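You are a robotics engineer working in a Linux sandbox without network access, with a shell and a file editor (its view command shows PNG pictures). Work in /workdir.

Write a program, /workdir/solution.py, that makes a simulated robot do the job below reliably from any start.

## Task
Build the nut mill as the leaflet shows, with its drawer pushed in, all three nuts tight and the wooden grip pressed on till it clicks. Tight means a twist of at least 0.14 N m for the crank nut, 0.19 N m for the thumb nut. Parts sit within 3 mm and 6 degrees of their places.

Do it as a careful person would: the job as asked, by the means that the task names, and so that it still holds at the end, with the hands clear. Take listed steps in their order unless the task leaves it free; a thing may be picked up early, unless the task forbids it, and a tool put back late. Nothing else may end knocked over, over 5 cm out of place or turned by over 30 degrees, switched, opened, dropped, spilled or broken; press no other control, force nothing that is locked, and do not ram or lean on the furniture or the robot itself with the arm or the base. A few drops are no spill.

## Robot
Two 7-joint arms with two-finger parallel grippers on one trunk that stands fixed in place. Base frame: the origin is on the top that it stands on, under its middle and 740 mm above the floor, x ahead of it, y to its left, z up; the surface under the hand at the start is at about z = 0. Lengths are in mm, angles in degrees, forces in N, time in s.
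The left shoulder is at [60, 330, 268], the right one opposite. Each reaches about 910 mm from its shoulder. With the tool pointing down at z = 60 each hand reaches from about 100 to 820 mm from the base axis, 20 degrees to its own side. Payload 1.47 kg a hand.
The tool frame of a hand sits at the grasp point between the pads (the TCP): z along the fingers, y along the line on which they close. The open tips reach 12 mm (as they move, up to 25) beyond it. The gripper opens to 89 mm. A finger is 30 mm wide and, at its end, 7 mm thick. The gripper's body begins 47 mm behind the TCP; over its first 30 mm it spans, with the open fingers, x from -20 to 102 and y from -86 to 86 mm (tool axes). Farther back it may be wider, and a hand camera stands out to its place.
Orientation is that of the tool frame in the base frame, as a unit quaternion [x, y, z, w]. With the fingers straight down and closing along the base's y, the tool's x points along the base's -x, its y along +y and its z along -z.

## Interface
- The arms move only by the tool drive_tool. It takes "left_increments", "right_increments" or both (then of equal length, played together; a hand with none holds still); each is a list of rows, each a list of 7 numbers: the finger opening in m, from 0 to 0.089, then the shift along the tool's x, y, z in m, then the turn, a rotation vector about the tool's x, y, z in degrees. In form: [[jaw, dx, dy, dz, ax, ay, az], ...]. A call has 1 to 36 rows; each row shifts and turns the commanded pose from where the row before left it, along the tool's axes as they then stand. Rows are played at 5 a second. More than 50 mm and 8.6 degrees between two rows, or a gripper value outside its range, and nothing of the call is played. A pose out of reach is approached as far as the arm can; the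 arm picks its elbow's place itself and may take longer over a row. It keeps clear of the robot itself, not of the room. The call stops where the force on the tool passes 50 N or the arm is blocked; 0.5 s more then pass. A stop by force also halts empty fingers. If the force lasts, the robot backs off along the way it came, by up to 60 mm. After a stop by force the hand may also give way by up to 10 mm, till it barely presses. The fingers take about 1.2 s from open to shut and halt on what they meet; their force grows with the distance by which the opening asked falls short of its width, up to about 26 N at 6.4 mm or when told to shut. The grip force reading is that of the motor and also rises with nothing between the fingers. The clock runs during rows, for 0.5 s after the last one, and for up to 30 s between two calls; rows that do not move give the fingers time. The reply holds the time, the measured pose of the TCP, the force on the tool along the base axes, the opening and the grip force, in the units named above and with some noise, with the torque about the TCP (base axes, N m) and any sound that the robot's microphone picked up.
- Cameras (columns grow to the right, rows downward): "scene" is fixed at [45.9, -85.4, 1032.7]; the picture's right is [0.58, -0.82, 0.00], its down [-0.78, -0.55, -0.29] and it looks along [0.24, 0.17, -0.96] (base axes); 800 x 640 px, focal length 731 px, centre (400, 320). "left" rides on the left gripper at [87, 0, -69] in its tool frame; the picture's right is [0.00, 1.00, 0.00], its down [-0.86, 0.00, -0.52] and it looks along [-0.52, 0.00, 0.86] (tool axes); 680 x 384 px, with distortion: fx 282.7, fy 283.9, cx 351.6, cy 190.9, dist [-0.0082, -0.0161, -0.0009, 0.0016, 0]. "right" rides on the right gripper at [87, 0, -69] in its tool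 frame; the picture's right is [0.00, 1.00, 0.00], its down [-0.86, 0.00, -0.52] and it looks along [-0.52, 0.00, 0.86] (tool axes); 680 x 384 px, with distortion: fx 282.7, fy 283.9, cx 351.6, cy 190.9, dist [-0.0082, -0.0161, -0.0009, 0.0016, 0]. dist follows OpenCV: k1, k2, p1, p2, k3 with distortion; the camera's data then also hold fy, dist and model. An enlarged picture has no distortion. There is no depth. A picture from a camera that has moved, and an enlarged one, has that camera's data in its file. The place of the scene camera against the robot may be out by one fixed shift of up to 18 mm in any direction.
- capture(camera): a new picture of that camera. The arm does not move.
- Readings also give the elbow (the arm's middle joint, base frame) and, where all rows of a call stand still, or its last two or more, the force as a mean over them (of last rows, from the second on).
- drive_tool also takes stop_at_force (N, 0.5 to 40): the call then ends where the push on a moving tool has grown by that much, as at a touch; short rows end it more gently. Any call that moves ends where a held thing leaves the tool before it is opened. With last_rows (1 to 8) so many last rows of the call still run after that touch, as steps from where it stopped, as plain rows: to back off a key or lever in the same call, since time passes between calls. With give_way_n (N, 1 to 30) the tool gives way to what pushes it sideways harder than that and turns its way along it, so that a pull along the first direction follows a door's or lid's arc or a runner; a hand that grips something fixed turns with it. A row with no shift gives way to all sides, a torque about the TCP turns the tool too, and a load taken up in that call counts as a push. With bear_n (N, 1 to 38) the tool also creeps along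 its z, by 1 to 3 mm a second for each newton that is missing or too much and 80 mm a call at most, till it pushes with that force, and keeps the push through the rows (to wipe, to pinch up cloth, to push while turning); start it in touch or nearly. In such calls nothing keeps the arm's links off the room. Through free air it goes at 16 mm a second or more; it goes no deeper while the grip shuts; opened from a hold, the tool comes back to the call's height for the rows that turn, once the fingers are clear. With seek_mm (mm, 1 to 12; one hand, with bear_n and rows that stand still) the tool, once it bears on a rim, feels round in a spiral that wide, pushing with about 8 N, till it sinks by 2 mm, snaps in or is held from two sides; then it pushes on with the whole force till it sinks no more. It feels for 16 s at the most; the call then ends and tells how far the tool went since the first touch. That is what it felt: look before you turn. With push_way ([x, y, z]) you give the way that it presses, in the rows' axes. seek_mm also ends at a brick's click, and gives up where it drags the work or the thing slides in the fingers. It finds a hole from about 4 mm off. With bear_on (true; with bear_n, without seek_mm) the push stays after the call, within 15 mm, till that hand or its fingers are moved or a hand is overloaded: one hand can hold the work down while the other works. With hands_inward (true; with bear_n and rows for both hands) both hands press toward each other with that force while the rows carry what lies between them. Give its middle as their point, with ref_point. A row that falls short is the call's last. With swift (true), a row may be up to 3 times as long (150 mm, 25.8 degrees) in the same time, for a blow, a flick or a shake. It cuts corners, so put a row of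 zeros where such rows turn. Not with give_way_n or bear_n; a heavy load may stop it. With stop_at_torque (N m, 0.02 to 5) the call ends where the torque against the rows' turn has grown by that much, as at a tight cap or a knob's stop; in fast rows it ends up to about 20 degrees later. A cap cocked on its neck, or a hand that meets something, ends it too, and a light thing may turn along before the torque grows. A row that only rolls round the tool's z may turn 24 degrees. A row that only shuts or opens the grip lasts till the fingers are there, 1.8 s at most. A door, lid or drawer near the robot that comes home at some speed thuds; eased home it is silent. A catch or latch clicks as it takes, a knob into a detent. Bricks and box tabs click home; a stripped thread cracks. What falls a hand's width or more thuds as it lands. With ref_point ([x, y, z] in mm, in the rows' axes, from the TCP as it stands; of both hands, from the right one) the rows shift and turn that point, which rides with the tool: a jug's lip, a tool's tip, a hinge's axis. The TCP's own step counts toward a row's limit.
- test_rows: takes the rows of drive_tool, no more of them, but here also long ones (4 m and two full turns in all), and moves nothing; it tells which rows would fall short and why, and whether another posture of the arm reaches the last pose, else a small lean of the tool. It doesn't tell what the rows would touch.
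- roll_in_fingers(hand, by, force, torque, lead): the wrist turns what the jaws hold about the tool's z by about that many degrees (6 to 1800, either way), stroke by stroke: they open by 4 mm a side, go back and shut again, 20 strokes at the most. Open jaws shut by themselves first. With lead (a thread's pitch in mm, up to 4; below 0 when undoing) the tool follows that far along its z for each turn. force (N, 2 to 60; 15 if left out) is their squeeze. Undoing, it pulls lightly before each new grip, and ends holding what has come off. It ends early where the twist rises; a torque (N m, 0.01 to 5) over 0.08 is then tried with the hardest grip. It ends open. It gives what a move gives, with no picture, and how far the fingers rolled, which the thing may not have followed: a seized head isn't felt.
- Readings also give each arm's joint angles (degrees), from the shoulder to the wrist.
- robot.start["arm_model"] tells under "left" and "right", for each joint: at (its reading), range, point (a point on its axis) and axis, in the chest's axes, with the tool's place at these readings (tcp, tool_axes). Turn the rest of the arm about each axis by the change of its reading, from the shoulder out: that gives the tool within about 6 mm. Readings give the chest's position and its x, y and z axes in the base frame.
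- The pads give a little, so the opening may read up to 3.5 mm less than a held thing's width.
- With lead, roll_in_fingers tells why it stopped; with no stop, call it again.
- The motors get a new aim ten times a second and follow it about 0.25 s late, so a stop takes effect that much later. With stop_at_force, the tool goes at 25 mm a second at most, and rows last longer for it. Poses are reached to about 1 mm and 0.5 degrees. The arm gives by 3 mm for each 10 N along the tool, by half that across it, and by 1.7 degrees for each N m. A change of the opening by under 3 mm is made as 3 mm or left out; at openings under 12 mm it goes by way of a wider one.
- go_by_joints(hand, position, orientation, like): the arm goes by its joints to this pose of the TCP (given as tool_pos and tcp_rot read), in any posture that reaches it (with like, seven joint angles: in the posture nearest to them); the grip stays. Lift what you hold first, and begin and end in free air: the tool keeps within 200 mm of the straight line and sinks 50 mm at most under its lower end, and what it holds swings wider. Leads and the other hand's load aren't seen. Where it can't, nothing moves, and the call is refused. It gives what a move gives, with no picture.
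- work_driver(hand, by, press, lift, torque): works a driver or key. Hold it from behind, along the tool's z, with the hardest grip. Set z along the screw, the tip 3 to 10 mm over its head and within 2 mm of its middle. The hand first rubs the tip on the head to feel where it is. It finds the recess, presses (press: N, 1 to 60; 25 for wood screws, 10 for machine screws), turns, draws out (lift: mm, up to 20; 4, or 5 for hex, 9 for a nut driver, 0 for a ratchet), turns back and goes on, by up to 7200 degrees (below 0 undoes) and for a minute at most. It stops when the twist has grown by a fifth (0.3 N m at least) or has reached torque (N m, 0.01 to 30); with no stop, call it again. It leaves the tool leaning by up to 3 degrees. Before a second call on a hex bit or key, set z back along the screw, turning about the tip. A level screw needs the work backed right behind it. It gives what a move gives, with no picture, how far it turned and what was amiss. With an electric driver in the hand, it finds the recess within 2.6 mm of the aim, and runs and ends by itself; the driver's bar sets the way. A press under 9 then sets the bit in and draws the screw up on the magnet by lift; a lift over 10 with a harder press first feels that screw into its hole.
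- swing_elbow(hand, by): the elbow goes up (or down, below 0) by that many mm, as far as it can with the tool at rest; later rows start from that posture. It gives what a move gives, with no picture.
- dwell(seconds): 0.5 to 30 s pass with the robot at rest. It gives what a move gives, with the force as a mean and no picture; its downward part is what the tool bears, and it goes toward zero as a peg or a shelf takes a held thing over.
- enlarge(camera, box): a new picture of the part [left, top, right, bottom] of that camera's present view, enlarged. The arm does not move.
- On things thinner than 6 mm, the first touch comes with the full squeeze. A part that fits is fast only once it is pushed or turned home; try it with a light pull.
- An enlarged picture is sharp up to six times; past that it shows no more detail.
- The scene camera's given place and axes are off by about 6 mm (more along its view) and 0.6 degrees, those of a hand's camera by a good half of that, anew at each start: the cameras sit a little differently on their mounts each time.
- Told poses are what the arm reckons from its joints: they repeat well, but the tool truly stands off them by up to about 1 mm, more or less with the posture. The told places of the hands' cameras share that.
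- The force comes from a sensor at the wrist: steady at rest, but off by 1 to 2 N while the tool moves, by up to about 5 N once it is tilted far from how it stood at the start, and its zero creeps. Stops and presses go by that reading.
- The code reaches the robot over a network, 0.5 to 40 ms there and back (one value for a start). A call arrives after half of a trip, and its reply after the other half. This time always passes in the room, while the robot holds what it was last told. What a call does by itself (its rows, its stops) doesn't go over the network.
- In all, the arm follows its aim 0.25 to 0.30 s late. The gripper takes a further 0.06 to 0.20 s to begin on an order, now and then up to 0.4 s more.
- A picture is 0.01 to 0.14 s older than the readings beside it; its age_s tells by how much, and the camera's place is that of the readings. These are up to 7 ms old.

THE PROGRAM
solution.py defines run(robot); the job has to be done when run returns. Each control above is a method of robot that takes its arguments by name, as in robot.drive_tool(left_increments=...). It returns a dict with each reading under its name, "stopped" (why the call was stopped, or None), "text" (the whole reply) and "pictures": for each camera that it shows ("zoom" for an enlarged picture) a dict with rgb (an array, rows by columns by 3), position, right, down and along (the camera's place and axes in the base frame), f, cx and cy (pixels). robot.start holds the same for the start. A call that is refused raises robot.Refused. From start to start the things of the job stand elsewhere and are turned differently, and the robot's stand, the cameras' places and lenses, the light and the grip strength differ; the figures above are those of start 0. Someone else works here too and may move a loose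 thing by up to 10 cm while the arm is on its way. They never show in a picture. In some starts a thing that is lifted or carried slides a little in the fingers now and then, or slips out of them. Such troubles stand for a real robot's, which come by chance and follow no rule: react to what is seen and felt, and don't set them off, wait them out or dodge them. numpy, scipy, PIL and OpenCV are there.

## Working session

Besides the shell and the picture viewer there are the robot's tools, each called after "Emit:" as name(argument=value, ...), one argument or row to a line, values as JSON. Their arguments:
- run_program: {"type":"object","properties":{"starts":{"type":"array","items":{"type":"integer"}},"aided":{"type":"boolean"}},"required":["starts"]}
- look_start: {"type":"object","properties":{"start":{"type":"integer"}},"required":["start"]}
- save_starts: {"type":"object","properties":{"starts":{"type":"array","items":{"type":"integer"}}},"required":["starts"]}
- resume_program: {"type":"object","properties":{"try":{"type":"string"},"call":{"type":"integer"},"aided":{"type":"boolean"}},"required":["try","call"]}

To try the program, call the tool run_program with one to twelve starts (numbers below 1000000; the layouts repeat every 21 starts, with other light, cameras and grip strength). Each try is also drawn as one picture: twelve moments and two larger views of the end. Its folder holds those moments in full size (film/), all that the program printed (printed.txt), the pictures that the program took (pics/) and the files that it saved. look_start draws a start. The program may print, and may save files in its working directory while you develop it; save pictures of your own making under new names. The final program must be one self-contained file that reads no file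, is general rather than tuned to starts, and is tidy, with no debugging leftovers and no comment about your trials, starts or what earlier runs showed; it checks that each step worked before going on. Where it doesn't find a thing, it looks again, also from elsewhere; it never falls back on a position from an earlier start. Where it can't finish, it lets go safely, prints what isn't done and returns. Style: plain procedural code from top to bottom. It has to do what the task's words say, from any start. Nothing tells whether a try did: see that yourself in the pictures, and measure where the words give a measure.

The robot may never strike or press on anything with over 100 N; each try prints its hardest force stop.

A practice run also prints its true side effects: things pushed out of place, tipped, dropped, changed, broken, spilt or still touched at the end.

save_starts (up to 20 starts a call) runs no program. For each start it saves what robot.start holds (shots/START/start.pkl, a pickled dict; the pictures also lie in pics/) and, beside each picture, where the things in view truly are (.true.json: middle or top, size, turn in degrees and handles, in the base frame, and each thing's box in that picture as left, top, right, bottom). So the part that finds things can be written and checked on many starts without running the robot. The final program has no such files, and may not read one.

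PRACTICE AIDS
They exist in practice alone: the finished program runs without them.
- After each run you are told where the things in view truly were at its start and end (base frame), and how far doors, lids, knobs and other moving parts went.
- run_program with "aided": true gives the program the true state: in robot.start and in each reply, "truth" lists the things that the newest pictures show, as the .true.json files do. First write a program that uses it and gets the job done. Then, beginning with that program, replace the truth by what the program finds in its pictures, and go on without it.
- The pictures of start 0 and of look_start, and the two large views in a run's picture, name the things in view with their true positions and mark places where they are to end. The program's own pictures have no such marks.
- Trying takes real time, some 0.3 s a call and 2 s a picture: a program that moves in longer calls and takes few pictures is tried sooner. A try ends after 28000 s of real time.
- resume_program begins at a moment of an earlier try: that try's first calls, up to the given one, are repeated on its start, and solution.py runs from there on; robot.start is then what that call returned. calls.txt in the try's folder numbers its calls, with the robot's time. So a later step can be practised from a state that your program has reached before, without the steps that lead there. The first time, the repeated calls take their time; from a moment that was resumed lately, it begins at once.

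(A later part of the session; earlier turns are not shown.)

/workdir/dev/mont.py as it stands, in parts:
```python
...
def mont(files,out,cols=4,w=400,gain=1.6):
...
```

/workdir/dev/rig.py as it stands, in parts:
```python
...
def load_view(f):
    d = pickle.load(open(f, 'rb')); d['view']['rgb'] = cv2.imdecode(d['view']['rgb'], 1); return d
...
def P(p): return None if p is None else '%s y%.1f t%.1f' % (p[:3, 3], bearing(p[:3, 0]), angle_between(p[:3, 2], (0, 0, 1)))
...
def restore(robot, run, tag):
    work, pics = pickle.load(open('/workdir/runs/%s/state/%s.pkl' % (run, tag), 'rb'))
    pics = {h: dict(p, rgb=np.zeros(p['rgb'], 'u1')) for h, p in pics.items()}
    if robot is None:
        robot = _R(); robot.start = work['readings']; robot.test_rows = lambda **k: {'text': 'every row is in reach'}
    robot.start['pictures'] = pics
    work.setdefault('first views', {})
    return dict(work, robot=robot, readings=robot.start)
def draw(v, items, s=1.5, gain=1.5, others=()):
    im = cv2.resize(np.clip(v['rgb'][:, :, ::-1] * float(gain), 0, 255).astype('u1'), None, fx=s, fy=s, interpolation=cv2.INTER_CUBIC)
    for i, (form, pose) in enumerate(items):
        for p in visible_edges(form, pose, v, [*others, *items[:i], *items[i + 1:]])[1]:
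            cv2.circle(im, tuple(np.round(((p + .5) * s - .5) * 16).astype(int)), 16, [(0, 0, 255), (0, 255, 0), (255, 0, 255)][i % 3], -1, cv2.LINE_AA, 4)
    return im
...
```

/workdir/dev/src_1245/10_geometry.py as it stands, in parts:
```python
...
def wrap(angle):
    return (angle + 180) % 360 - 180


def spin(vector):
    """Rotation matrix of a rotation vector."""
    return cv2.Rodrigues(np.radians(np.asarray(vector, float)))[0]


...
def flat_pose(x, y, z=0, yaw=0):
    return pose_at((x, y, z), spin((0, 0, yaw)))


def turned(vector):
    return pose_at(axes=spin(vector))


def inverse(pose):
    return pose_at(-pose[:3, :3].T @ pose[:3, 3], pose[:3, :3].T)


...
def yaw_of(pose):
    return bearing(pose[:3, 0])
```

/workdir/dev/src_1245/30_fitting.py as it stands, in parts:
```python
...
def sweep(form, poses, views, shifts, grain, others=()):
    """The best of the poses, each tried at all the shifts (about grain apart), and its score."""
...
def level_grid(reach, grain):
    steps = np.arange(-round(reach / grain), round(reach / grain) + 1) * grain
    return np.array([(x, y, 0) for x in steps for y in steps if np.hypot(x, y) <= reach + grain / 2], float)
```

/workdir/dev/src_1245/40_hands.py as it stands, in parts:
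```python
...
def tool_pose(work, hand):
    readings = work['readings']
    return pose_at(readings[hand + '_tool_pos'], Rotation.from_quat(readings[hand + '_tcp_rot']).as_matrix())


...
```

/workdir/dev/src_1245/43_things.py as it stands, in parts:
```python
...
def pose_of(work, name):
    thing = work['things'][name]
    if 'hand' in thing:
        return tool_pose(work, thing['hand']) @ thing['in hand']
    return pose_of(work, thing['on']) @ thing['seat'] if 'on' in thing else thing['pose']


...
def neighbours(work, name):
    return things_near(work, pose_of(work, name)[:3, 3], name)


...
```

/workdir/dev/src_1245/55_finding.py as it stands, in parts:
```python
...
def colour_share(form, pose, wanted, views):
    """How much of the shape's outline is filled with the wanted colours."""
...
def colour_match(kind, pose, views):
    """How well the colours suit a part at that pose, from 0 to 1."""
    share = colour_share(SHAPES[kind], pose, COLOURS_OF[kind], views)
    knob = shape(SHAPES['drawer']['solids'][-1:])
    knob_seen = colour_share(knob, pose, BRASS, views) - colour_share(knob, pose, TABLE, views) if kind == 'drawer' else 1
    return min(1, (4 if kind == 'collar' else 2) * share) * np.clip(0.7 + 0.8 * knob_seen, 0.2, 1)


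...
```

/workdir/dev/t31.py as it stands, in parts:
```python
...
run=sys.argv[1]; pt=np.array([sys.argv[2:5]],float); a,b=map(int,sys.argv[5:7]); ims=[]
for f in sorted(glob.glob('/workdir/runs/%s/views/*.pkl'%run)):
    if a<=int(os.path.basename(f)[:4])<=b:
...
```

```bash
cd /workdir && cat src/25_parts.py src/40_hands.py && cat dev/rig.py
```

```text
# ---------------------------------------------------------------------------------------------
# The mill's parts. Each has its origin under its middle, with z up as it is built in.
# ---------------------------------------------------------------------------------------------

POST_X = 58
CRANK_THROW = 76
PARTS = ('drawer', 'ring', 'shaft', 'hopper', 'spacer 1', 'spacer 2', 'bar', 'thumb nut 1', 'thumb nut 2',
         'bush', 'collar', 'crank', 'crank nut', 'grip')
ROUND = ('ring', 'hopper', 'spacer', 'thumb nut', 'bush', 'collar', 'crank nut', 'grip')
TWO_FACED = ('spacer', 'bush', 'collar', 'bar')
ON_BOARD = {'bar': flat_pose(0, -3, 18), 'shaft': flat_pose(0, 42.3, 11)}


def kind_of(name):
    return name.rstrip(' 12')


def shape_of(name):
    return SHAPES[kind_of(name)]


def uprights(x0, x1, y0, y1, z0, z1):
    return np.vstack([seam((x, y, z0), (x, y, z1)) for x in (x0, x1) for y in (y0, y1)])


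def box_edges(x0, x1, y0, y1, z0, z1):
    return np.vstack([frame(x0, x1, y0, y1, z0), frame(x0, x1, y0, y1, z1), uprights(x0, x1, y0, y1, z0, z1)])


def body_shape():
    """The posts stand along x; the drawer's slot opens toward -y."""
    solids = [block(-80, 80, -65.2, 65.2, 0, 6), block(-76, 76, -61, 61, 6, 9), block(-71.8, 71.8, -56.8, 56.8, 52, 63),
              block(-70, -29, -54, 54, 9, 52), block(29, 70, -54, 54, 9, 52), block(-30, 30, 34, 54, 9, 52),
              lathe([(30, 63), (30, 69.6)], [(25.7, 63), (25.7, 69.6)], outline=False)]
    edges = [frame(-80, 80, -65.2, 65.2, 6), frame(-71.8, 71.8, -56.8, 56.8, 63), rim(30, 69.6), rim(25.7, 69.6),
             rim(9.3, 63.5), rim(5.3, 63.5), rim(16.7, 63.5)]
    for x in (-POST_X, POST_X):
        solids.append(lathe([(4, 63), (4, 144.6), (3, 145.8)], x=x))
        edges.append(rim(3, 145.8, x))
    return shape(solids, edges)


def drawer_shape():
    """The knob is at -y."""
    solids = [block(-27.3, 27.3, -33.7, 53.3, 0, 3), block(-27.3, 27.3, -33.7, -29, 0, 37),
              block(-27.3, 27.3, 49.4, 53.3, 0, 37), block(-27.3, -23.5, -33.7, 53.3, 0, 37),
              block(23.5, 27.3, -33.7, 53.3, 0, 37), block(-5.5, 5.5, -53.3, -41, 14.5, 25.5)]
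    knob = [rim(7.8, y)[:, [0, 2, 1, 3, 5, 4]] + [0, 0, 20, 0, 0, 0] for y in (-52, -43.5)]
    knob += [seam((x, -52, 20), (x, -43.5, 20)) for x in (-7.8, 7.8)]
    return shape(solids, [box_edges(-27.3, 27.3, -33.7, 53.3, 0, 37), frame(-23.5, 23.5, -29, 49.4, 37), *knob])


def sleeve_shape(radius, height, bore, chamfer):
    body = lathe([(radius, 0), (radius, height)], [(bore, 0), (bore, height)])
    return shape([body], [rim(r, z) for r in (radius - chamfer, bore + 0.7) for z in (0, height)])


def nut_shape(radius, boss, bore):
    knurl = radius - 0.25
    body = lathe([(boss, 0), (boss, 3), (knurl, 4), (knurl, 16), (radius - 2, 18)])
    return shape([body], [rim(radius - 2, 18), rim(knurl, 16), rim(knurl, 4), rim(boss, 0), rim(bore, 0)])


def ring_shape():
    body = lathe([(24, 0), (24, 23), (22.9, 24)], [(15.5, 0), (20.4, 24)])
    return shape([body], [rim(22.9, 24), rim(20.4, 24), rim(24, 23), rim(15.5, 0), rim(24, 0)])


def hopper_shape():
    body = lathe([(26.3, 0), (26.3, 12), (42.3, 52)], [(24.3, 0), (24.3, 12), (40.7, 52)])
    return shape([body], [rim(42.3, 52), rim(40.7, 52), rim(24.3, 0), rim(26.3, 0)])


def shaft_shape():
    """The sides of its square face along x and y."""
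    solids = [lathe([(4, 0), (4, 9)]), lathe([(14.5, 9), (6, 31.3)]), lathe([(5, 31.3), (5, 103.6)]),
              block(-3.3, 3.3, -3.3, 3.3, 103.6, 111), lathe([(3, 111), (3, 122.2), (2, 123.5)])]
    return shape(solids, [rim(14.5, 9), rim(6, 31.3), rim(5, 103.6), rim(2, 123.5),
                          frame(-3.3, 3.3, -3.3, 3.3, 111), uprights(-3.4, 3.4, -3.4, 3.4, 103.6, 111)])


def tip_shape():
    """The shaft's upper end, in the shaft's axes."""
    whole = shaft_shape()
    return shape([lathe([(5, 96), (5, 103.6)]), *whole['solids'][3:]], [whole['edges'][whole['edges'][:, 2] > 96]])


def bar_shape():
    holes = [rim(r, z, x) for r, x in ((4.6, -POST_X), (5.6, 0), (4.6, POST_X)) for z in (0, 9.7)]
    return shape([block(-71, 71, -12, 12, 0, 9.7)], [box_edges(-71, 71, -12, 12, 0, 9.7), *holes])


def crank_shape():
    """The origin is under the square hole; the pin is at +x."""
    solids = [block(-11, 86, -10, 10, 0, 9.5), lathe([(4, 9.5), (4, 31), (3, 32)], x=CRANK_THROW)]
    holes = [frame(-3.8, 3.8, -3.8, 3.8, z) for z in (0, 9.5)]
    return shape(solids, [box_edges(-10.8, 85.8, -9.85, 9.85, 0, 9.5), *holes, rim(3, 32, CRANK_THROW)])


def grip_shape():
    body = lathe([(8, 0), (8.9, 8), (12, 17), (13, 27), (12, 34.3), (8, 40)])
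    return shape([body], [rim(8, 0), rim(8, 40), rim(4.5, 0)])


def board_shape():
    """The bar lies along x on the rails; the shaft stands at +y."""
    solids = [block(-90, 90, -62, 62, 0, 7.5), lathe([(14, 7.5), (14, 20)], y=42.3, outline=False)]
    edges = [box_edges(-90, 90, -62, 62, 0, 7.5)]
    for x in (-30, 30):
        solids.append(block(x - 5, x + 5, -59.5, 16, 7.5, 18))
        edges.append(frame(x - 4.8, x + 4.8, -59.5, 16, 18))
    return shape(solids, edges)


def leaflet_shape():
    """A tent with its ridge along y and its print toward -x."""
    steps = [block(z / 3 - 90, 90 - z / 3, -209, 209, 0, z) for z in range(20, 270, 40)]
    foot, ridge = np.array([(-91, -210, 0), (-91, 210, 0)]), np.array([(0, -210, 270), (0, 210, 270)])
    form = shape(steps, [seam(*foot), seam(foot[0], ridge[0]), seam(foot[1], ridge[1])])
    form['surface'] = np.array([(x, y, 270 - abs(x) * 270 / 91) for x in spread(-91, 91, 2.6) for y in spread(-210, 210, 8)])
    return form


SHAPES = {
    'body': body_shape(), 'drawer': drawer_shape(), 'ring': ring_shape(), 'shaft': shaft_shape(),
    'hopper': hopper_shape(), 'spacer': sleeve_shape(10, 60, 4.5, 0), 'bar': bar_shape(),
    'thumb nut': nut_shape(13, 8, 4.2), 'bush': sleeve_shape(12, 10, 5.5, 0.5), 'collar': sleeve_shape(13.8, 15, 5.5, 0.3),
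    'crank': crank_shape(), 'crank nut': nut_shape(11, 7, 3.3), 'grip': grip_shape(), 'board': board_shape(),
    'leaflet': leaflet_shape(), 'arm base': shape([lathe([(65, 0), (65, 10), (52, 150), (56, 300)])]),
    'tip': tip_shape(),
    'post': shape([lathe([(4, 134), (4, 144.6), (3, 145.8)])], [rim(3, 145.8)]),
    'pin': shape([lathe([(4, 22), (4, 31), (3, 32)], x=CRANK_THROW)], [rim(3, 32, CRANK_THROW)]),
    'mast': shape([lathe([(53, 0), (53, 90)]), lathe([(34, 90), (34, 700)], x=-12)]),
}
# ---------------------------------------------------------------------------------------------
# The hands
# ---------------------------------------------------------------------------------------------

HANDS = ('left', 'right')
WIDEST = 89


def call(work, control, **arguments):
    """Works one of the robot's controls and notes what it reads, hears and loses on the way."""
    reply = getattr(work['robot'], control)(**arguments)
    if 'left_tool_pos' in reply:
        work['readings'] = reply
    work['heard'] += ' '.join(line for line in reply['text'].splitlines() if line.startswith('heard'))
    for hand in HANDS:
        name = held_by(work, hand)
        if name and ('left the tool' in (reply.get('stopped') or '') or opening_of(work, hand) < 4):
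            del work['things'][name]
            raise RuntimeError(f'the {name} has slipped out of the {hand} hand')
    return reply


def tool_pose(work, hand):
    readings = work['readings']
    return pose_at(readings[hand + '_tool_pos'], Rotation.from_quat(readings[hand + '_tcp_rot']).as_matrix())


def tool_axes(heading, pitch=0):
    """Fingers down, with the camera toward the heading; the pitch leans the wrist away from it."""
    return spin((0, 0, heading)) @ np.diag([1, -1, -1]) @ spin((0, pitch, 0))


def finger_reach(opening):
    """How far the finger tips stand beyond the grasp point."""
    return np.interp(opening, (0, 30, 45, 60, 76, 89), (25, 24.7, 23.6, 21.5, 17.5, 12))


def finger_blocks(opening):
    tip, pad, bulge = finger_reach(opening), opening / 2, 57 + opening / 3
    solids = []
    for half, thick, z0, z1 in ((15.5, 7.5, tip - 10, tip), (16, 12, tip - 41, tip - 10),
                                (14, 30, tip - 56, tip - 41), (14, bulge - pad, -90, tip - 56)):
        solids += [block(-half, half, pad, pad + thick, z0, z1), block(-half, half, -pad - thick, -pad, z0, z1)]
    return solids


def hand_shape(opening):
    body = [block(-25, 25, -52, 52, -80, -47), block(-38, 38, -52, 52, -150, -80), block(-57, -30, -16, 16, -122, -78)]
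    camera = [block(70, 108, -16, 16, -102, -63), block(30, 95, -12, 12, -132, -90)]
    return shape(finger_blocks(opening) + body + camera + [lathe([(46, -295), (46, -150)])])


def between(start, end, step, turn=8):
    """Poses along the straight way to the end, at most step and turn apart."""
    shift, twist = end[:3, 3] - start[:3, 3], spin_of(start[:3, :3].T @ end[:3, :3])
    count = int(max(np.linalg.norm(shift) / step, np.linalg.norm(twist) / turn)) + 1
    return [pose_at(start[:3, 3] + shift * t, start[:3, :3] @ spin(twist * t)) for t in np.arange(1, count + 1) / count]


def rows_through(work, hand, poses):
    rows, at = [], tool_pose(work, hand)
    for pose in poses:
        change, at = inverse(at) @ pose, pose
        rows.append([work['jaw'][hand] / 1000, *(change[:3, 3] / 1000).tolist(), *spin_of(change[:3, :3]).tolist()])
    return rows


def drive(work, hand, poses, **options):
    """Takes the tool through the poses, as far as the arm stays off the walls; tells why it stopped early, if it did."""
    gaps = wall_gaps(work, hand, joints_of(work, hand), poses)
    count = np.cumprod(gaps[1:] > min(6, gaps[0] - 2)).sum()
    rows = rows_through(work, hand, poses[:count])
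    for first in range(0, count, 36):
        reply = call(work, 'drive_tool', **{hand + '_increments': rows[first:first + 36]}, **options)
        if reply['stopped']:
            return reply['stopped']
    if count < len(poses): log('   WALL guard', gaps)
    return None if count == len(poses) else 'a wall is in the way'


def go_straight(work, hand, pose, step=20, **options):
    return drive(work, hand, between(tool_pose(work, hand), pose, step) + [pose], **options)


def settle(work, hand, pose, within=0.25):
    """Corrects what the arm has fallen short of the pose in free air."""
    for _ in range(5):
        miss = inverse(tool_pose(work, hand)) @ pose
        if np.linalg.norm(miss[:3, 3]) < within and np.linalg.norm(spin_of(miss[:3, :3])) < 1.5 * within:
            break
        go_straight(work, hand, pose)


def set_jaw(work, hand, opening):
    work['jaw'][hand] = float(np.clip(opening, 0, WIDEST))
    drive(work, hand, [tool_pose(work, hand)] * 2)


def opening_of(work, hand):
    return work['readings'][hand + '_opening']


def push_to(work, hand, pose, force):
    """Goes straight to the pose, or till it feels that force; gives how far short it ends."""
    way = pose[:3, 3] - tool_pose(work, hand)[:3, 3]
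    go_straight(work, hand, pose, 4.5 if force < 20 else 2.5, stop_at_force=force)
    return (pose[:3, 3] - tool_pose(work, hand)[:3, 3]) @ way / max(np.linalg.norm(way), 0.1)


def rise(work, hand, height):
    go_straight(work, hand, shifted(tool_pose(work, hand), height * UP), 12)
"""Dev rig: loads src/*.py into one namespace, logs calls, keeps views, checkpoints."""
import os
for _v in ('OMP_NUM_THREADS','OPENBLAS_NUM_THREADS'): os.environ[_v]='1'
import resource, glob, pickle, time, sys, traceback
for _f in sorted(glob.glob('/workdir/src/[0-9]*.py')): exec(compile(open(_f).read(), _f, 'exec'))
cv2.setNumThreads(1)
np.set_printoptions(precision=1, suppress=True, linewidth=200)
LOG = None
def log(*a):
    global LOG
    if LOG is None: LOG = open('log.txt', 'a', buffering=1)
    print(*a, file=LOG)
_call, _look, _look_wide, _attempt = call, look, look_wide, attempt
T0 = time.time(); CAP = 3300
def call(work, control, **k):
    if time.time() - T0 > CAP: raise SystemExit('real time cap')
    r = _call(work, control, **k); work['calls'] = work.get('calls', 0) + 1
    if r.get('truth') and control == 'enlarge': work['truth'] = r['truth']
    if control == 'test_rows' and 'every row' not in r['text']: log('   test_rows:', r['text'][:200].replace('\n', ' '))
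    for l in r['text'].split('\n'):
        if control not in ('test_rows', 'enlarge', 'capture') and not l.startswith(('left_', 'right_', 'chest', 'time', 'stops so far', 'head pan', 'hardest press', 'fingers rolled', 'strokes', 'left joints', 'right joints')) and l.strip() and ('changed by as much' not in l or k.get('stop_at_force', 0) > 10): log('   #%d %s:' % (work['calls'], control), l[:230])
    return r
def keep(work, v, tag=''):
    v['id'] = work['calls']; os.makedirs('views', exist_ok=True)
    jpg = cv2.imencode('.jpg', v['rgb'], [cv2.IMWRITE_JPEG_QUALITY, 96, cv2.IMWRITE_JPEG_SAMPLING_FACTOR, cv2.IMWRITE_JPEG_SAMPLING_FACTOR_444])[1]
    pickle.dump(dict(view=dict(v, rgb=jpg), things=work['things'], lens=work['lens'], readings={k: x for k, x in work['readings'].items() if k.endswith(('pos', 'rot', 'opening'))}), open('views/%04d%s.pkl' % (work['calls'], tag), 'wb'))
    return v
def load_view(f):
    d = pickle.load(open(f, 'rb')); d['view']['rgb'] = cv2.imdecode(d['view']['rgb'], 1); return d
def look(work, hand, points): return keep(work, _look(work, hand, points))
def look_wide(work, hand): return keep(work, _look_wide(work, hand), 'w')
def truth_of(work, name):
    f, p = shape_of(name), pose_of(work, name); lo, hi = extent(f, p); m = (lo + hi) / 2
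    c = [np.array(o['centre']) - m for o in work.get('truth', ()) if KINDS.get(o['name']) == kind_of(name)]
    h = work['things'][name].get('hand'); A = tool_pose(work, h)[:3, :3] if h else np.eye(3)
    return 'true %s' % (A.T @ min(c, key=np.linalg.norm)) if c else ''
def attempt(work, step, *a):
    log('STEP', getattr(step, '__name__', None) or step.keywords['name'], work.get('calls', 0), 'MB', resource.getrusage(0).ru_maxrss // 1024)
    try: return _attempt(work, step, *a)
    except BaseException:
        log(traceback.format_exc()); checkpoint(work, 'crash'); raise
def show(work, hand, tag=''):
    r = work['readings']; p = tool_pose(work, hand)
    log('#%d' % work.get('calls', 0), tag, 't%.0f' % r['time'], p[:3, 3], 'h%.0f' % bearing(p[:3, 0]), 'F', r[hand + '_wrist_force'], 'op', r[hand + '_opening'], 'cpu%.0f' % time.process_time())
def P(p): return None if p is None else '%s y%.1f t%.1f' % (p[:3, 3], bearing(p[:3, 0]), angle_between(p[:3, 2], (0, 0, 1)))
def checkpoint(work, tag):
    os.makedirs('state', exist_ok=True)
    d = {k: v for k, v in work.items() if k != 'robot'}; d['first views'] = {}; d['readings'] = {k: v for k, v in work['readings'].items() if k != 'pictures'}
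    pics = {h: dict(p, rgb=p['rgb'].shape) for h, p in work['robot'].start['pictures'].items()}
    pickle.dump((d, pics), open('state/%s.pkl' % tag, 'wb'))
    log('CHECKPOINT', tag, 'call', work.get('calls', 0))
class _R:
    class Refused(Exception): pass
def restore(robot, run, tag):
    work, pics = pickle.load(open('/workdir/runs/%s/state/%s.pkl' % (run, tag), 'rb'))
    pics = {h: dict(p, rgb=np.zeros(p['rgb'], 'u1')) for h, p in pics.items()}
    if robot is None:
        robot = _R(); robot.start = work['readings']; robot.test_rows = lambda **k: {'text': 'every row is in reach'}
    robot.start['pictures'] = pics
    work.setdefault('first views', {})
    return dict(work, robot=robot, readings=robot.start)
def draw(v, items, s=1.5, gain=1.5, others=()):
    im = cv2.resize(np.clip(v['rgb'][:, :, ::-1] * float(gain), 0, 255).astype('u1'), None, fx=s, fy=s, interpolation=cv2.INTER_CUBIC)
    for i, (form, pose) in enumerate(items):
        for p in visible_edges(form, pose, v, [*others, *items[:i], *items[i + 1:]])[1]:
            cv2.circle(im, tuple(np.round(((p + .5) * s - .5) * 16).astype(int)), 16, [(0, 0, 255), (0, 255, 0), (255, 0, 255)][i % 3], -1, cv2.LINE_AA, 4)
    return im
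KINDS = {'mill body': 'body', 'meal drawer': 'drawer', 'burr ring': 'ring', 'cone shaft': 'shaft', 'brass hopper': 'hopper', 'bridge bar': 'bar', 'nylon bush': 'bush', 'knurled collar': 'collar', 'crank arm': 'crank', 'long spacer': 'spacer', 'wooden grip': 'grip', 'crank nut': 'crank nut', 'thumb nut': 'thumb nut', 'parts board': 'board'}
```

```bash
cd /workdir && ls runs | tail -30 | tr '\n' ' '; for r in runs/045_start*; do echo $r; grep -E '^   crank |turned|MISHAP' $r/log.txt | cut -c1-130; done
```

```text
043_start75 043_start76 044_start100 044_start101 044_start84 044_start86 044_start87 044_start93 044_start94 044_start95 044_start98 044_start99 045_start106 045_start109 045_start110 045_start111 045_start112 045_start113 045_start117 045_start118 045_start123 045_start124 046_start106 047_start106 048_start109 049_start106 049_start109 050_start109 051_start109 dry runs/045_start106
MISHAP the hopper is not where it was
MISHAP no hand can take the thumb nut 2
MISHAP no hand can take the thumb nut 2
   crank [399.1  69.4 156.5] y-107.6 t6.0 0.37
   crank [398.8  66.4 156.6] y-110.9 t0.2 0.50
MISHAP the grip is not to be seen
   crank [397.   66.2 158.1] y-152.9 t5.7 0.26
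   crank [397.3  66.9 158. ] y-150.7 t0.1 0.54
#1222 turned -160 t1906 [448.1 124.8 215. ] h-30 F [0.3, 1.3, 2.8] op 25.5 cpu458
   crank [400.2  68.5 158. ] y50.8 t6.0 0.37
   crank [401.6  68.6 158. ] y50.7 t0.1 0.38
#1252 turned 174 t1961 [362.2 134.4 214.4] h-30 F [-1.7, 0.2, 0.7] op 25.2 cpu466
   crank [398.4  69.8 158. ] y117.2 t0.1 0.63
#1261 turned 108 t1981 [344.9  16.2 215.2] h-30 F [-0.2, 0.8, -2.4] op 26.0 cpu469
   crank [398.5  66.8 158. ] y-141.1 t0.0 0.41
#1270 turned 6 t1995 [344.8  13.5 213.3] h-45 F [0.0, 1.8, -3.2] op 25.5 cpu471
   crank [398.4  66.8 158. ] y-135.2 t0.0 0.49
runs/045_start109
   crank [361.4 514.8 158.9] y-78.1 t6.0 0.55
   crank [362.9 513.4 158.9] y-80.7 t0.1 0.46
   crank [362.1 513.7 158. ] y-80.6 t0.2 0.70
   crank [362.  513.7 158. ] y-80.6 t0.2 0.75
#924 turned 93 t1619 [438.2 529.8 216.1] h30 F [3.6, -1.1, -0.1] op 25.3 cpu131
   crank [361.9 515.6 158. ] y9.4 t6.0 0.52
#933 turned 3 t1631 [435.8 532.4 213.7] h30 F [-0.7, -1.3, -2.3] op 25.6 cpu132
   crank [362.  515.6 158. ] y12.5 t6.0 0.57
runs/045_start110
   crank [415.1 490.8 157. ] y-77.7 t6.0 0.61
   crank [416.8 489.3 157.1] y-81.1 t0.2 0.55
   crank [417.5 490.5 158. ] y-83.9 t6.0 0.35
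   crank [417.2 487.5 158.1] y-83.3 t6.0 0.48
#912 turned -158 t1584 [379.8 557.2 214.6] h30 F [-3.9, 4.2, 0.4] op 25.2 cpu144
   crank [417.3 490.5 158.1] y126.6 t0.1 0.38
#921 turned -8 t1598 [380.9 557.8 214.1] h30 F [-2.2, 2.8, 0.1] op 25.2 cpu145
   crank [415.9 490.5 158.1] y119.6 t0.1 0.46
runs/045_start111
   crank [402.1 347.2 157. ] y-87.7 t0.1 0.46
   crank [402.2 344.4 156.9] y-90.3 t0.3 0.65
   crank [402.4 344.1 158. ] y-90.1 t0.3 0.70
#918 turned -40 t1600 [353.7 285.9 214.7] h-15 F [0.0, -0.3, -0.1] op 25.2 cpu126
   crank [401. 344. 158.] y-128.8 t0.1 0.28
   crank [399.3 344.2 158. ] y-129.4 t6.1 0.60
#954 turned -8 t1654 [343.3 292.4 213.8] h-15 F [0.8, -0.2, -2.1] op 25.2 cpu131
   crank [396.3 342.6 158. ] y-135.6 t0.1 0.44
runs/045_start112
   crank [258.5 543.9 156.3] y-98.6 t6.1 0.41
   crank [256.8 542.4 156.4] y-98.7 t0.3 0.58
   crank [257.8 545.3 158. ] y-98.9 t0.2 0.63
   crank [257.7 545.5 158. ] y-99.3 t0.2 0.60
#868 turned -145 t1505 [224.6 616.2 215.6] h45 F [-2.6, 1.3, -1.1] op 25.1 cpu127
   crank [257.8 547.  158. ] y122.8 t6.0 0.41
#877 turned -8 t1518 [225.9 615.3 214.3] h60 F [-1.2, -0.8, -2.2] op 25.9 cpu129
   crank [257.8 550.  158. ] y116.4 t0.0 0.27
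runs/045_start113
MISHAP the hopper has slipped out of the left hand
   crank [346.4  57.  159.6] y-84.5 t5.9 0.56
   crank [346.4  57.  159.6] y-90.0 t6.0 0.52
   crank [346.4  57.6 158. ] y-89.8 t6.0 0.51
#857 turned 140 t1503 [395.7 115.7 213.9] h-30 F [0.1, -0.5, -0.7] op 26.0 cpu146
   crank [345.  59. 158.] y44.6 t0.1 0.47
   crank [348.   60.5 158. ] y45.0 t0.1 0.77
#883 turned -110 t1551 [379.6  -8.9 214.1] h-30 F [0.5, -1.3, -0.9] op 25.2 cpu150
   crank [346.4  57.5 158. ] y-60.0 t6.0 0.49
#892 turned -5 t1564 [378.1 -11.2 214.1] h-45 F [-0.7, 1.0, -2.1] op 25.6 cpu152
   crank [347.7  55.9 158. ] y-65.5 t6.0 0.44
runs/045_start117
MISHAP the bar has slipped out of the left hand
   crank [435.8 411.9 156.3] y-128.7 t6.3 0.52
   crank [435.6 410.4 156.4] y-131.9 t0.5 0.54
   crank [437.2 410.5 158. ] y-131.5 t0.1 0.44
   crank [435.7 409.  158. ] y-131.6 t0.1 0.40
#945 turned -88 t1596 [377.3 457.8 214.4] h15 F [-1.2, -1.4, 0.1] op 25.1 cpu170
   crank [435.7 410.5 158. ] y8.6 t6.0 0.30
   crank [438.7 410.5 158. ] y144.5 t6.0 0.29
#956 turned -4 t1615 [380.5 459.6 214.6] h15 F [-0.1, -2.3, -0.1] op 25.1 cpu173
   crank [438.6 413.4 158. ] y147.2 t6.0 0.46
#965 turned -7 t1627 [380.6 462.2 213.8] h15 F [-0.2, -2.5, -1.7] op 25.1 cpu175
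   crank [437.  414.8 158.1] y143.4 t0.0 0.38
#974 turned -3 t1640 [378.3 463.  213.1] h30 F [0.4, -3.0, -3.4] op 26.1 cpu178
   crank [437.1 413.4 158. ] y140.9 t0.1 0.46
MISHAP the crank does not stay where it is turned to
   crank [437.1 413.4 158. ] y141.1 t0.1 0.54
runs/045_start118
   crank [472.1 308.5 156.5] y-144.3 t5.8 0.33
   crank [470.7 308.4 156.5] y-146.4 t0.2 0.52
   crank [468.8 307.1 158. ] y-146.3 t0.1 0.49
   crank [467.3 305.6 158. ] y-147.1 t5.9 0.44
#850 turned -59 t1528 [398.3 340.1 214.1] h-0 F [-1.7, -0.4, 0.8] op 25.6 cpu125
   crank [467.5 305.2 158. ] y18.0 t0.3 0.52
   crank [468.8 308.6 158. ] y156.6 t0.0 0.12
   crank [468.8 308.6 158. ] y156.5 t0.0 0.16
MISHAP the crank is not to be seen
   crank [467.8 305.7 158. ] y17.9 t0.3 0.52
   crank [469.2 309.1 158. ] y158.7 t6.0 0.19
   crank [469.2 309.1 158.1] y158.3 t0.1 0.17
MISHAP the crank is not to be seen
   crank [468.  305.7 158. ] y17.7 t0.3 0.45
   crank [469.4 309.2 158. ] y158.6 t6.0 0.19
   crank [469.3 309.1 158. ] y158.6 t0.0 0.19
MISHAP the crank is not to be seen
   crank [468.1 305.5 158.1] y18.3 t0.3 0.59
   crank [469.5 309.  158. ] y158.4 t6.0 0.17
   crank [469.5 309.  158.1] y158.4 t0.1 0.17
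MISHAP the crank is not to be seen
   crank [468.1 305.8 158. ] y18.2 t0.2 0.56
   crank [469.5 309.2 158. ] y158.9 t6.0 0.21
#1153 turned -5 t1751 [402.1 342.8 213.9] h-0 F [1.4, -1.6, -2.3] op 25.6 cpu177
   crank [471.  312.1 158. ] y156.4 t0.1 0.55
#1162 turned -3 t1763 [402.7 345.4 213.2] h-0 F [2.9, -2.5, -4.1] op 25.2 cpu179
   crank [471.  310.8 158. ] y153.2 t0.2 0.53
runs/045_start123
MISHAP the drawer has slipped out of the left hand
MISHAP Traceback (most recent call last):
   crank [239.4  52.8 159. ] y-99.0 t6.0 0.52
   crank [239.3  52.8 159. ] y-102.3 t6.0 0.52
   crank [237.9  48.6 158. ] y-102.4 t5.9 0.46
#1174 turned 160 t1897 [279.7 114.2 216.2] h-60 F [3.1, 4.1, 3.3] op 25.2 cpu238
   crank [237.8  51.7 158. ] y56.8 t0.0 0.43
   crank [239.5  54.7 158. ] y56.7 t0.2 0.69
#1201 turned 83 t1950 [181.1 104.1 213.8] h-60 F [0.3, 0.3, -0.6] op 25.2 cpu244
   crank [236.4  56.1 158. ] y137.5 t5.9 0.38
#1210 turned 2 t1963 [179.1 105.6 213.8] h-60 F [2.0, -1.1, -3.0] op 25.2 cpu246
   crank [236.4  54.6 158. ] y138.7 t0.0 0.66
runs/045_start124
   crank [416.9 269.8 156.9] y-135.3 t6.0 0.51
   crank [416.8 268.4 156.9] y-138.3 t0.3 0.56
   crank [417.5 267.6 158. ] y-138.7 t0.1 0.54
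   crank [417.6 269.  158. ] y-138.0 t0.2 0.41
#936 turned -134 t1714 [419.4 345.2 213.6] h-15 F [-0.7, -0.9, -1.6] op 25.7 cpu151
   crank [417.7 269.  157.9] y93.6 t0.1 0.35
#945 turned -5 t1728 [419.5 345.5 214.5] h0 F [-1.1, 2.8, 2.8] op 25.7 cpu153
   crank [417.8 272.  157.9] y90.3 t6.0 0.48
#954 turned -2 t1741 [419.5 348.2 213.6] h0 F [-0.9, -0.3, -2.5] op 25.7 cpu154
   crank [418.1 271.9 157.9] y90.0 t6.0 0.60
```

```bash
cd /workdir && cat src/55_finding.py | sed -n 1,175p
```

```text
# ---------------------------------------------------------------------------------------------
# Finding things in wide views
# ---------------------------------------------------------------------------------------------

CELL = 5
LYING_TILT = {'grip': 82, 'hopper': 73, 'shaft': 96}
# The ways in which the parts that are not round may lie after a fall.
FALLEN = {'shaft': [(0, tilt, 0) for tilt in (84, 96, 106)], 'bar': [(90, 0, 0), (0, 9, 0)],
          'crank': [(90, 0, 0), (-90, 0, 0), (0, 194, 0), (0, 105, 0)], 'drawer': [(0, 90, 0), (0, -90, 0), (-90, 0, 0), (0, 180, 0)]}
# Things that look much the same after half a turn, and the point that they turn about.
HALF_TURNS = {'drawer': (0, 9.8, 18.5), 'crank': (37.5, 0, 5), 'board': (0, 0, 0)}


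def half_turned(kind, pose):
    pivot = pose_at(carry(pose, HALF_TURNS[kind]))
    return pivot @ turned((0, 0, 180)) @ inverse(pivot) @ pose


def stances(kind, fallen):
    """Rotations in which a part comes to rest."""
    turns = [(0, 0, 0)] + [(0, tilt, 0) for tilt in (-14, 12) if kind == 'crank']
    if kind == 'grip' or fallen and kind in ROUND:
        turns.append((0, LYING_TILT.get(kind, 90), 0))
    if fallen and kind in ROUND and kind not in TWO_FACED:
        turns.append((0, 180, 0))
    return [spin(turn) for turn in turns + FALLEN.get(kind, []) * fallen]


def level_cells(low, high, z=0):
    return np.stack(np.meshgrid(*map(np.arange, low, high, (CELL, CELL)), [z], indexing='ij'), -1)[:, :, 0]


def unexplained(work, view, margin=2.5, but=()):
    """Colours of the pixels that no known thing, but for the named ones, accounts for; the rest is -1."""
    known = [(shape_of(name), pose_of(work, name)) for name in work['things'] if name not in but]
    return np.where(silhouette(view, view['screens'] + known, margin), -1, colours(view).astype(np.int8))


def relief(work):
    """A view from far above that has the heights of the low things for its picture."""
    view = {'pose': pose_at((400, 0, 1e6), tool_axes(0)), 'f': 5e5, 'centre': np.array([300, 600]), 'rgb': np.zeros((1200, 600))}
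    for name in work['things']:
        for solid in shape_of(name)['solids']:
            piece = shape([solid]), pose_of(work, name)
            top = extent(*piece)[1][2]
            if top < (65 if name in ('body', 'mast') else 100):
                view['rgb'] = np.maximum(view['rgb'], top * silhouette(view, [piece], -2))
    return view


def grounds_for(kind):
    """The things on which such a part would stand out by its colour."""
    return [name for name in ('body', 'board', 'bar', 'drawer') if COLOURS_OF[name] != COLOURS_OF[kind]]


def grounded(ground, form, pose, shifts):
    """The level shifts, each with the rise that has the shape rest on the relief."""
    skin = carry(pose, surface(form)[::len(surface(form)) // 150 + 1])[:, None] + shifts
    rises = (pick_out(ground, ground['rgb'], skin, 0) - skin[..., 2]).max(0).clip(-carry(pose, surface(form))[:, 2].min())
    return shifts + np.outer(rises, UP)


def likely_places(kind, cells, views, images, count, compact=False):
    """The cells that show the kind's colour in most views; if compact, in a patch no wider than its foot."""
    hits, seen = np.zeros((2, *cells.shape[:2]), np.float32)
    for view, image in zip(views, images):
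        colour = pick_out(view, image, cells, -1)
        hits += np.isin(colour, COLOURS_OF[kind])
        seen += colour >= 0
    size = np.mean((SHAPES[kind]['high'] - SHAPES[kind]['low'])[:2]) / CELL
    share = (hits / (seen + 0.5)) ** 2
    heat = cv2.GaussianBlur(share, (0, 0), 0.3 * size) - cv2.GaussianBlur(share, (0, 0), 0.8 * size)
    if compact and size < 10:
        heat -= cv2.GaussianBlur(share, (0, 0), 1.2 * size)
    heat *= seen > 0
    places, least = [], max(0.01, 0.1 * heat.max())
    while len(places) < (count if size < 12 else count / 3.5) and heat.max() > least:
        row, column = np.unravel_index(heat.argmax(), heat.shape)
        places.append(cells[row, column])
        cv2.circle(heat, (int(column), int(row)), int(0.6 * size) + 1, 0, -1)
    return places


def best_views(views, form, place, others):
    """The views that show best what may stand at the place, cut down to it."""
    reach = np.linalg.norm(form['high'] - form['low']) / 2 + 12
    box = place + np.array([(x, y, z) for x in (-reach, 0, reach) for y in (-reach, 0, reach) for z in (3, form['high'][2])])
    core, worth = (box + box.mean(0)) / 2, []
    for view in views:
        pixels, depth = project(view, core)
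        shown = in_picture(view, pixels) & ~hidden(core, view['pose'][:3, 3], [*view['screens'], *others])
        worth.append(shown.mean() ** 2 * view['f'] / depth.mean())
    return [cropped(views[i], box) for i in np.argsort(worth)[::-1][:4] if worth[i] > 0.3 * max(worth)]


def colour_share(form, pose, wanted, views):
    """How much of the shape's outline is filled with the wanted colours."""
    hits = total = 0
    for view in views:
        inside = silhouette(view, [(form, pose)], -1) & ~silhouette(view, view['screens'])
        hits, total = hits + np.isin(colours(view)[inside], wanted).sum(), total + inside.sum()
    return hits / (total + 20)


def colour_match(kind, pose, views):
    """How well the colours suit a part at that pose, from 0 to 1."""
    share = colour_share(SHAPES[kind], pose, COLOURS_OF[kind], views)
    knob = shape(SHAPES['drawer']['solids'][-1:])
    knob_seen = colour_share(knob, pose, BRASS, views) - colour_share(knob, pose, TABLE, views) if kind == 'drawer' else 1
    return min(1, (4 if kind == 'collar' else 2) * share) * np.clip(0.7 + 0.8 * knob_seen, 0.2, 1)


def exposure(form, pose, views, others):
    """How far the other things leave the shape in sight, from 0 to 1; a few edges alone may fit by chance."""
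    shown, whole = (sum(len(visible_edges(form, pose, view, some)[0]) for view in views) for some in (others, ()))
    return min(1, 1.6 * shown / (whole + 1))


def rated(kind, form, pose, views, others, span=2, free=False):
    """The pose drawn onto the views, after its score; if free, it may also tilt and rise."""
    play = np.array([3, 3, 3, 5, 5, 5]) if free or kind == 'crank' else 3 * LEVEL_PLAY
    pose, match = fit(form, pose, views, play, (1.5 * span, span, 2, 1.2, 0.8), others)
    return match * colour_match(kind, pose, views) * (exposure(form, pose, views, others) if free else 1), pose


def placings(form, axes, place, ground):
    """Poses all round the vertical, each with the shifts that it is to be tried at, and how far apart those are."""
    size = np.linalg.norm(np.ptp(corners(form, pose_at(axes=axes))[:, :2], axis=0))
    grain = max(1.5, size / 35)
    for yaw in range(0, 360, 8 if size > 55 else 15):
        pose, shifts = resting(form, spin((0, 0, yaw)) @ axes, place), level_grid(8 + size / 8, grain)
        if ground:
            shifts = level_grid(8 + size / 2, grain)
            spots = carry(inverse(pose), middle_of(form, pose) - shifts)
            shifts = grounded(ground, form, pose, shifts[((spots > form['low'] - 7) & (spots < form['high'] + 7)).all(1)])
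            pose, shifts = shifted(pose, np.median(shifts, 0)), shifts - np.median(shifts, 0)
        yield pose, shifts, grain


def try_at(work, kind, form, place, views, turns, ground=None):
    """For each stance, the pose near the place that suits the views best, after its score; with a relief, it lies on that."""
    others = things_near(work, place, None)
    views, offers = best_views(views, form, place, others), []
    for axes in turns if views else ():
        count = 1 if kind in (*ROUND, 'shaft') and abs(axes[2, 2]) > 0.999 else 23 if kind in ('body', 'bar') else None
        (pose, _), grain = max(((sweep(form, [pose], views[:2], shifts, grain, others), grain)
                                for pose, shifts, grain in islice(placings(form, axes, place, ground), count)), key=lambda found: found[0][1])
        offers.append(rated(kind, form, pose, views, others, 2 * grain, bool(ground)))
        if kind in HALF_TURNS:
            offers.append(rated(kind, form, half_turned(kind, offers[-1][1]), views, others, 2, bool(ground)))
        if kind in ('body', 'board'):
            offers += [rated(kind, form, find_near(form, pose, views, 26, 5, others)[0], views, others) for _, pose in offers]
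    return offers


def cells_to_search(work, height):
    low, high = work['table']
    if 'body' in work['things']:
        middle = pose_of(work, 'body')[:2, 3]
        low, high = np.maximum(low, middle - 700), np.minimum(high, middle + 700)
    return level_cells(low, high, height)


def best_first(offers):
    return sorted(offers, key=lambda offer: -offer[0])


def best_of(offers):
    return best_first([(0, None), *offers])[0]


def offers_for(work, kind, form, views, images):
    """Poses in which such a thing may stand on the table, after their scores."""
    height = {'body': 55, 'board': 8, 'crank': 12, 'grip': 14, 'spacer': 30}.get(kind, 0.8 * form['high'][2])
    places = likely_places(kind, cells_to_search(work, height), views, images, 10, compact=True)
```

```bash
cd /workdir && ls runs/045_start118 && cat dev/vw.py && sed -n 1,200p src/58_survey.py | grep -n "def " && grep -n "def go_to_see" -A28 src/*.py | cut -d- -f3- | head -50
```

```text
calls.txt
film
film.png
log.txt
pics
printed.txt
solution.py
state
views
"""vw.py run cols width id[:names]... : montage of saved views with overlays (run = 029 or 029_start1)"""
exec(open('/workdir/dev/rig.py').read())
sys.path.insert(0,'/workdir/dev'); from mont import mont
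def load(run,i):
    fs=sorted(glob.glob(sorted(glob.glob('/workdir/runs/%s*'%run))[0]+'/views/*.pkl')); f=[f for f in fs if int(os.path.basename(f)[:4])>=int(i)][0]
    d=load_view(f); d['work']=dict(things=d['things'],readings=d['readings']); return d
if __name__=='__main__':
    ims=[]
    for a in sys.argv[4:]:
        i,*names=a.split(':'); d=load(sys.argv[1],i); w=d['work']
        names=list(w['things']) if names==['all'] else [n.replace('_',' ') for n in names]
        im=draw(d['view'],[(shape_of(n),pose_of(w,n)) for n in names if n in w['things'] and len(shape_of(n)['edges'])]); cv2.putText(im,str(d['view']['id']),(5,25),0,.9,(0,255,255),2); ims.append(im)
    mont(ims,'/workdir/dev/m.png',int(sys.argv[2]),int(sys.argv[3]),1)
11:def begin(robot):
31:def tour(work):
52:def go_to_see(work, hand, points, heading, place):
59:def look_from(work, hand, name, heading, place):
64:def fly_round(work, hand):
72:def find_front(work, hand):
89:def set_up(work, views):
103:def views_of(work, box):
116:def credited(work, name, offers):
123:def examine(work, name, rough):
138:def search(work, name, views):
145:    def worth(offer):
159:def survey(work):
src/58_survey.py:52:def go_to_see(work, hand, points, heading, place):
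    """Turns the camera toward the heading, at a place that is told from the points' top and turns with it."""
    top, cloud = np.append(points[:, :2].mean(0), points[:, 2].max()), obstacles(work)
    poses = [pose_at(top + spin((0, 0, heading)) @ place + higher * UP, tool_axes(heading)) for higher in (0, 60, 120)]
    return any(awkwardness(work, hand, pose, work['jaw'][hand], cloud) < 5 and travel(work, hand, pose) for pose in poses)


def look_from(work, hand, name, heading, place):
    box = corners(shape_of(name), pose_of(work, name), 8)
    return look(work, hand, box) if go_to_see(work, hand, box, heading, place) else None


def fly_round(work, hand):
    """Views of the mill from above, with the camera on different sides and at two heights."""
    out = bearing(pose_of(work, 'body')[:3, 3] - work['shoulder'][hand])
    places = ((-40, 0, 50), (0, 40, 110), (-60, -30, 50), (0, -40, 110), (20, 0, 50))
    views = [look_from(work, hand, 'body', out + roll, place) for roll, place in zip((-140, -70, 0, 70, 140), places)]
    return [view for view in views if view]


def find_front(work, hand):
    """Turns the body's axes so that the side with the slot, which bears bright letters, is at -y."""
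    pose, turn = pose_of(work, 'body'), yaw_of(tool_pose(work, hand))
    sides = [(side, yaw_of(pose) + 90 * side + aside) for aside in (0, 25, -25, 50, -50) for side in (-1, 1)]
    for side, heading in sorted(sides[:2], key=lambda option: abs(wrap(option[1] - turn))) + sides[2:]:
        view = look_from(work, hand, 'body', heading, (105, 0, 40))
        if view:
            letters = np.stack(np.meshgrid(np.r_[-65:-35, 35:65], [54 * side], np.r_[24:37], indexing='ij'), -1)[:, 0]
            red = sample(view['rgb'], project(view, carry(pose, letters))[0])[..., 0] / view['light'][0] + 0.02
```

```bash
cd /workdir && cat > dev/t35.py <<'EOF'
exec(open('/workdir/dev/rig.py').read())
sys.path.insert(0,'/workdir/dev'); from mont import mont
import re
def crank_in(work, views, hub, sags):
    form, others = SHAPES['crank'], neighbours(work, 'crank')
    rough = max(range(0, 360, 4), key=lambda yaw: colour_share(form, flat_pose(*hub, yaw), RED, views))
    poses = [flat_pose(*hub, rough + yaw) @ turned((0, sag, 0)) for yaw in range(-10, 11, 2) for sag in sags]
    pose = sweep(form, poses, views, level_grid(2, 1), 1, others)[0]
    pose, match = fit(form, pose, views, np.array([0.5, 0.5, 0.5, 1, 1, 2]), others=others)
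    return rough, pose, match, colour_match('crank', pose, views)
ims=[]
for run in sys.argv[1:]:
    w12 = restore(None, run, 'step12'); shaft = inverse(pose_of(w12,'body')) @ pose_of(w12, 'shaft'); c12 = w12['calls']; c13=restore(None, run, 'step13')['calls']
    print(run, 'shaft', pose_of(w12,'shaft')[:3,3], 'crank', P(pose_of(w12,'crank')))
    for f in sorted(glob.glob('/workdir/runs/%s/views/*.pkl' % run)):
        i = int(os.path.basename(f)[:4])
        if i < c12 or f.endswith('w.pkl'): continue
        d = load_view(f); w = dict(things=d['things'], readings=d['readings']); v = d['view']
        if 'crank' not in w['things'] or any('hand' in t for t in w['things'].values()): continue
        hub = pose_of(w, 'crank')[:3, 3]; circle = hub + rim(95, 20)[:, :3]
        tool = tool_pose(w, v['hand']); top = np.append(hub[:2], hub[2]+20)
        loc = spin((0,0,-yaw_of(tool))) @ (tool[:3,3]-top)
        if abs(loc[0]+50) > 3 or abs(loc[1]) > 3: continue
        hub = (*(pose_of(w,'body') @ shaft)[:2, 3], 158.5)
        t=time.time(); rough, pose, match, col = crank_in(w, [v], hub, (0,6) if i < c13 else (0,))
        print('  ', i, 'rough', wrap(rough), P(pose), 'off', pose[:3,3]-hub, '%.2f %.2f' % (match, col), 'h%.0f z%.0f' % (yaw_of(tool), tool[2,3]), '%.1fs' % (time.time()-t))
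        im = draw(v, [(SHAPES['crank'], pose)]); cv2.putText(im, run[-3:]+' '+str(i), (5,35), 0, 1.2, (0,255,255), 2); ims.append(im)
mont(ims[:24], '/workdir/dev/m.png', 4, 480, 1)
EOF
python dev/t35.py 045_start118 045_start117 045_start124
```

```text
045_start118 shaft [474.  310.1  57. ] crank [475.  308.5 156.5] y-146.3 t1.6
   638 rough -144 [473.9 310.2 158.5] y-143.9 t6.0 off [-0.   0.1  0. ] 0.33 1.00 h-3 z257 0.3s
   768 rough -148 [471.9 309.1 158.5] y-146.1 t0.1 off [-2.1 -1.   0. ] 0.58 1.00 h-3 z256 0.2s
   821 rough -148 [471.9 309.9 158.5] y-145.8 t0.1 off [-2.  -0.2  0. ] 0.51 1.00 h-3 z258 0.2s
   844 rough -148 [472.  309.2 158.5] y-145.6 t0.1 off [-2.  -0.9  0. ] 0.52 1.00 h-3 z258 0.2s
   854 rough 160 [472.1 310.2 158.5] y159.6 t0.1 off [-1.9  0.2  0. ] 0.42 1.00 h-4 z258 0.2s
   856 rough 160 [473.  310.1 158.5] y159.7 t0.0 off [-1.  0. -0.] 0.34 1.00 h97 z258 0.2s
   858 rough 160 [473.  312.  158.5] y162.3 t0.0 off [-1.   1.9 -0. ] 0.24 1.00 h-103 z258 0.2s
   928 rough 160 [472.4 310.5 158.5] y159.9 t0.1 off [-2.   0.1 -0. ] 0.37 1.00 h-3 z258 0.2s
   930 rough 160 [472.5 310.5 158.5] y160.1 t0.1 off [-2.   0.1 -0. ] 0.40 1.00 h97 z258 0.2s
   932 rough 160 [473.4 311.3 158.5] y161.7 t0.1 off [-1.   0.9 -0. ] 0.36 1.00 h-103 z258 0.2s
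   1000 rough 160 [472.4 310.5 158.5] y160.2 t0.2 off [-2.1 -0.  -0. ] 0.41 1.00 h-3 z258 0.2s
   1002 rough 160 [472.5 310.6 158.5] y160.0 t0.0 off [-2.   0.1  0. ] 0.39 1.00 h96 z258 0.2s
   1004 rough 160 [472.5 311.5 158.5] y161.8 t0.0 off [-2.1  0.9 -0. ] 0.32 1.00 h-104 z258 0.3s
   1072 rough 160 [472.7 310.4 158.5] y160.0 t0.1 off [-2.  0. -0.] 0.35 1.00 h-3 z258 0.3s
   1074 rough 160 [472.7 310.4 158.5] y159.8 t0.0 off [-2.   0.1  0. ] 0.40 1.00 h97 z258 0.3s
   1076 rough 160 [472.7 309.4 158.5] y159.5 t0.0 off [-2. -1.  0.] 0.20 1.00 h-103 z258 0.3s
   1145 rough 160 [472.5 310.6 158.5] y160.1 t0.1 off [-2.2  0.   0. ] 0.37 1.00 h-3 z258 0.2s
   1147 rough 160 [472.7 309.6 158.5] y159.5 t0.1 off [-2.  -0.9 -0. ] 0.34 1.00 h97 z258 0.2s
   1157 rough 156 [472.7 311.4 158.5] y156.5 t0.1 off [-2.   0.8 -0. ] 0.53 1.00 h-3 z258 0.2s
   1166 rough 156 [472.7 310.6 158.5] y153.7 t0.2 off [-2.  0. -0.] 0.58 1.00 h-2 z258 0.2s
045_start117 shaft [438.5 413.9  57. ] crank [437.3 414.8 156.4] y-128.4 t2.8
   782 rough -128 [439.5 414.8 158.5] y-128.2 t0.1 off [1.  0.9 0. ] 0.34 1.00 h13 z257 0.3s
   887 rough -132 [437.5 411.8 158.5] y-131.9 t0.2 off [-1.  -2.1  0. ] 0.50 1.00 h12 z256 0.2s
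   917 rough -132 [438.6 411.8 158.5] y-131.6 t0.2 off [ 0.1 -2.  -0. ] 0.40 1.00 h12 z258 0.2s
   939 rough -132 [438.5 411.8 158.5] y-131.9 t0.1 off [-0.  -2.1 -0. ] 0.39 1.00 h12 z259 0.2s
   949 rough 148 [436.5 414.8 158.5] y147.6 t0.1 off [-2.   0.9 -0. ] 0.43 1.00 h12 z258 0.2s
   951 rough 148 [436.4 414.7 158.5] y147.3 t0.2 off [-2.1  0.8  0. ] 0.45 1.00 h112 z258 0.2s
   960 rough 148 [436.5 414.1 158.5] y145.5 t0.2 off [-2.   0.2 -0. ] 0.54 1.00 h12 z258 0.2s
   969 rough 144 [437.4 414.6 158.5] y143.5 t0.1 off [-1.1  0.8  0. ] 0.41 1.00 h13 z258 0.3s
   978 rough 144 [436.5 414.8 158.5] y141.6 t0.1 off [-2.   0.9 -0. ] 0.48 1.00 h13 z258 0.2s
   1061 rough 144 [436.4 414.7 158.5] y141.6 t0.1 off [-2.1  0.9  0. ] 0.54 1.00 h12 z257 0.2s
045_start124 shaft [417.5 269.2  57. ] crank [418.2 268.5 157. ] y-136.7 t0.4
   675 rough -136 [417.4 269.4 158.5] y-135.6 t6.2 off [-0.1  0.1  0. ] 0.43 1.00 h-10 z257 0.3s
   781 rough -136 [417.5 268.2 158.5] y-138.5 t0.3 off [-0.1 -1.  -0. ] 0.57 1.00 h-10 z257 0.3s
   907 rough -136 [417.6 268.  158.5] y-138.3 t0.1 off [ 0.1 -1.2 -0. ] 0.51 1.00 h-10 z257 0.3s
   930 rough -136 [417.5 268.2 158.5] y-138.4 t0.1 off [-0.  -1.1 -0. ] 0.54 1.00 h-10 z258 0.2s
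   940 rough 92 [418.6 268.3 158.5] y94.4 t0.2 off [ 1.1 -1.  -0. ] 0.46 1.00 h-10 z258 0.2s
   949 rough 88 [418.4 271.2 158.5] y89.8 t0.1 off [0.9 2.  0. ] 0.58 1.00 h-10 z258 0.2s
   958 rough 88 [418.4 271.2 158.5] y89.3 t0.3 off [ 0.9  2.  -0. ] 0.71 1.00 h-9 z258 0.3s
```

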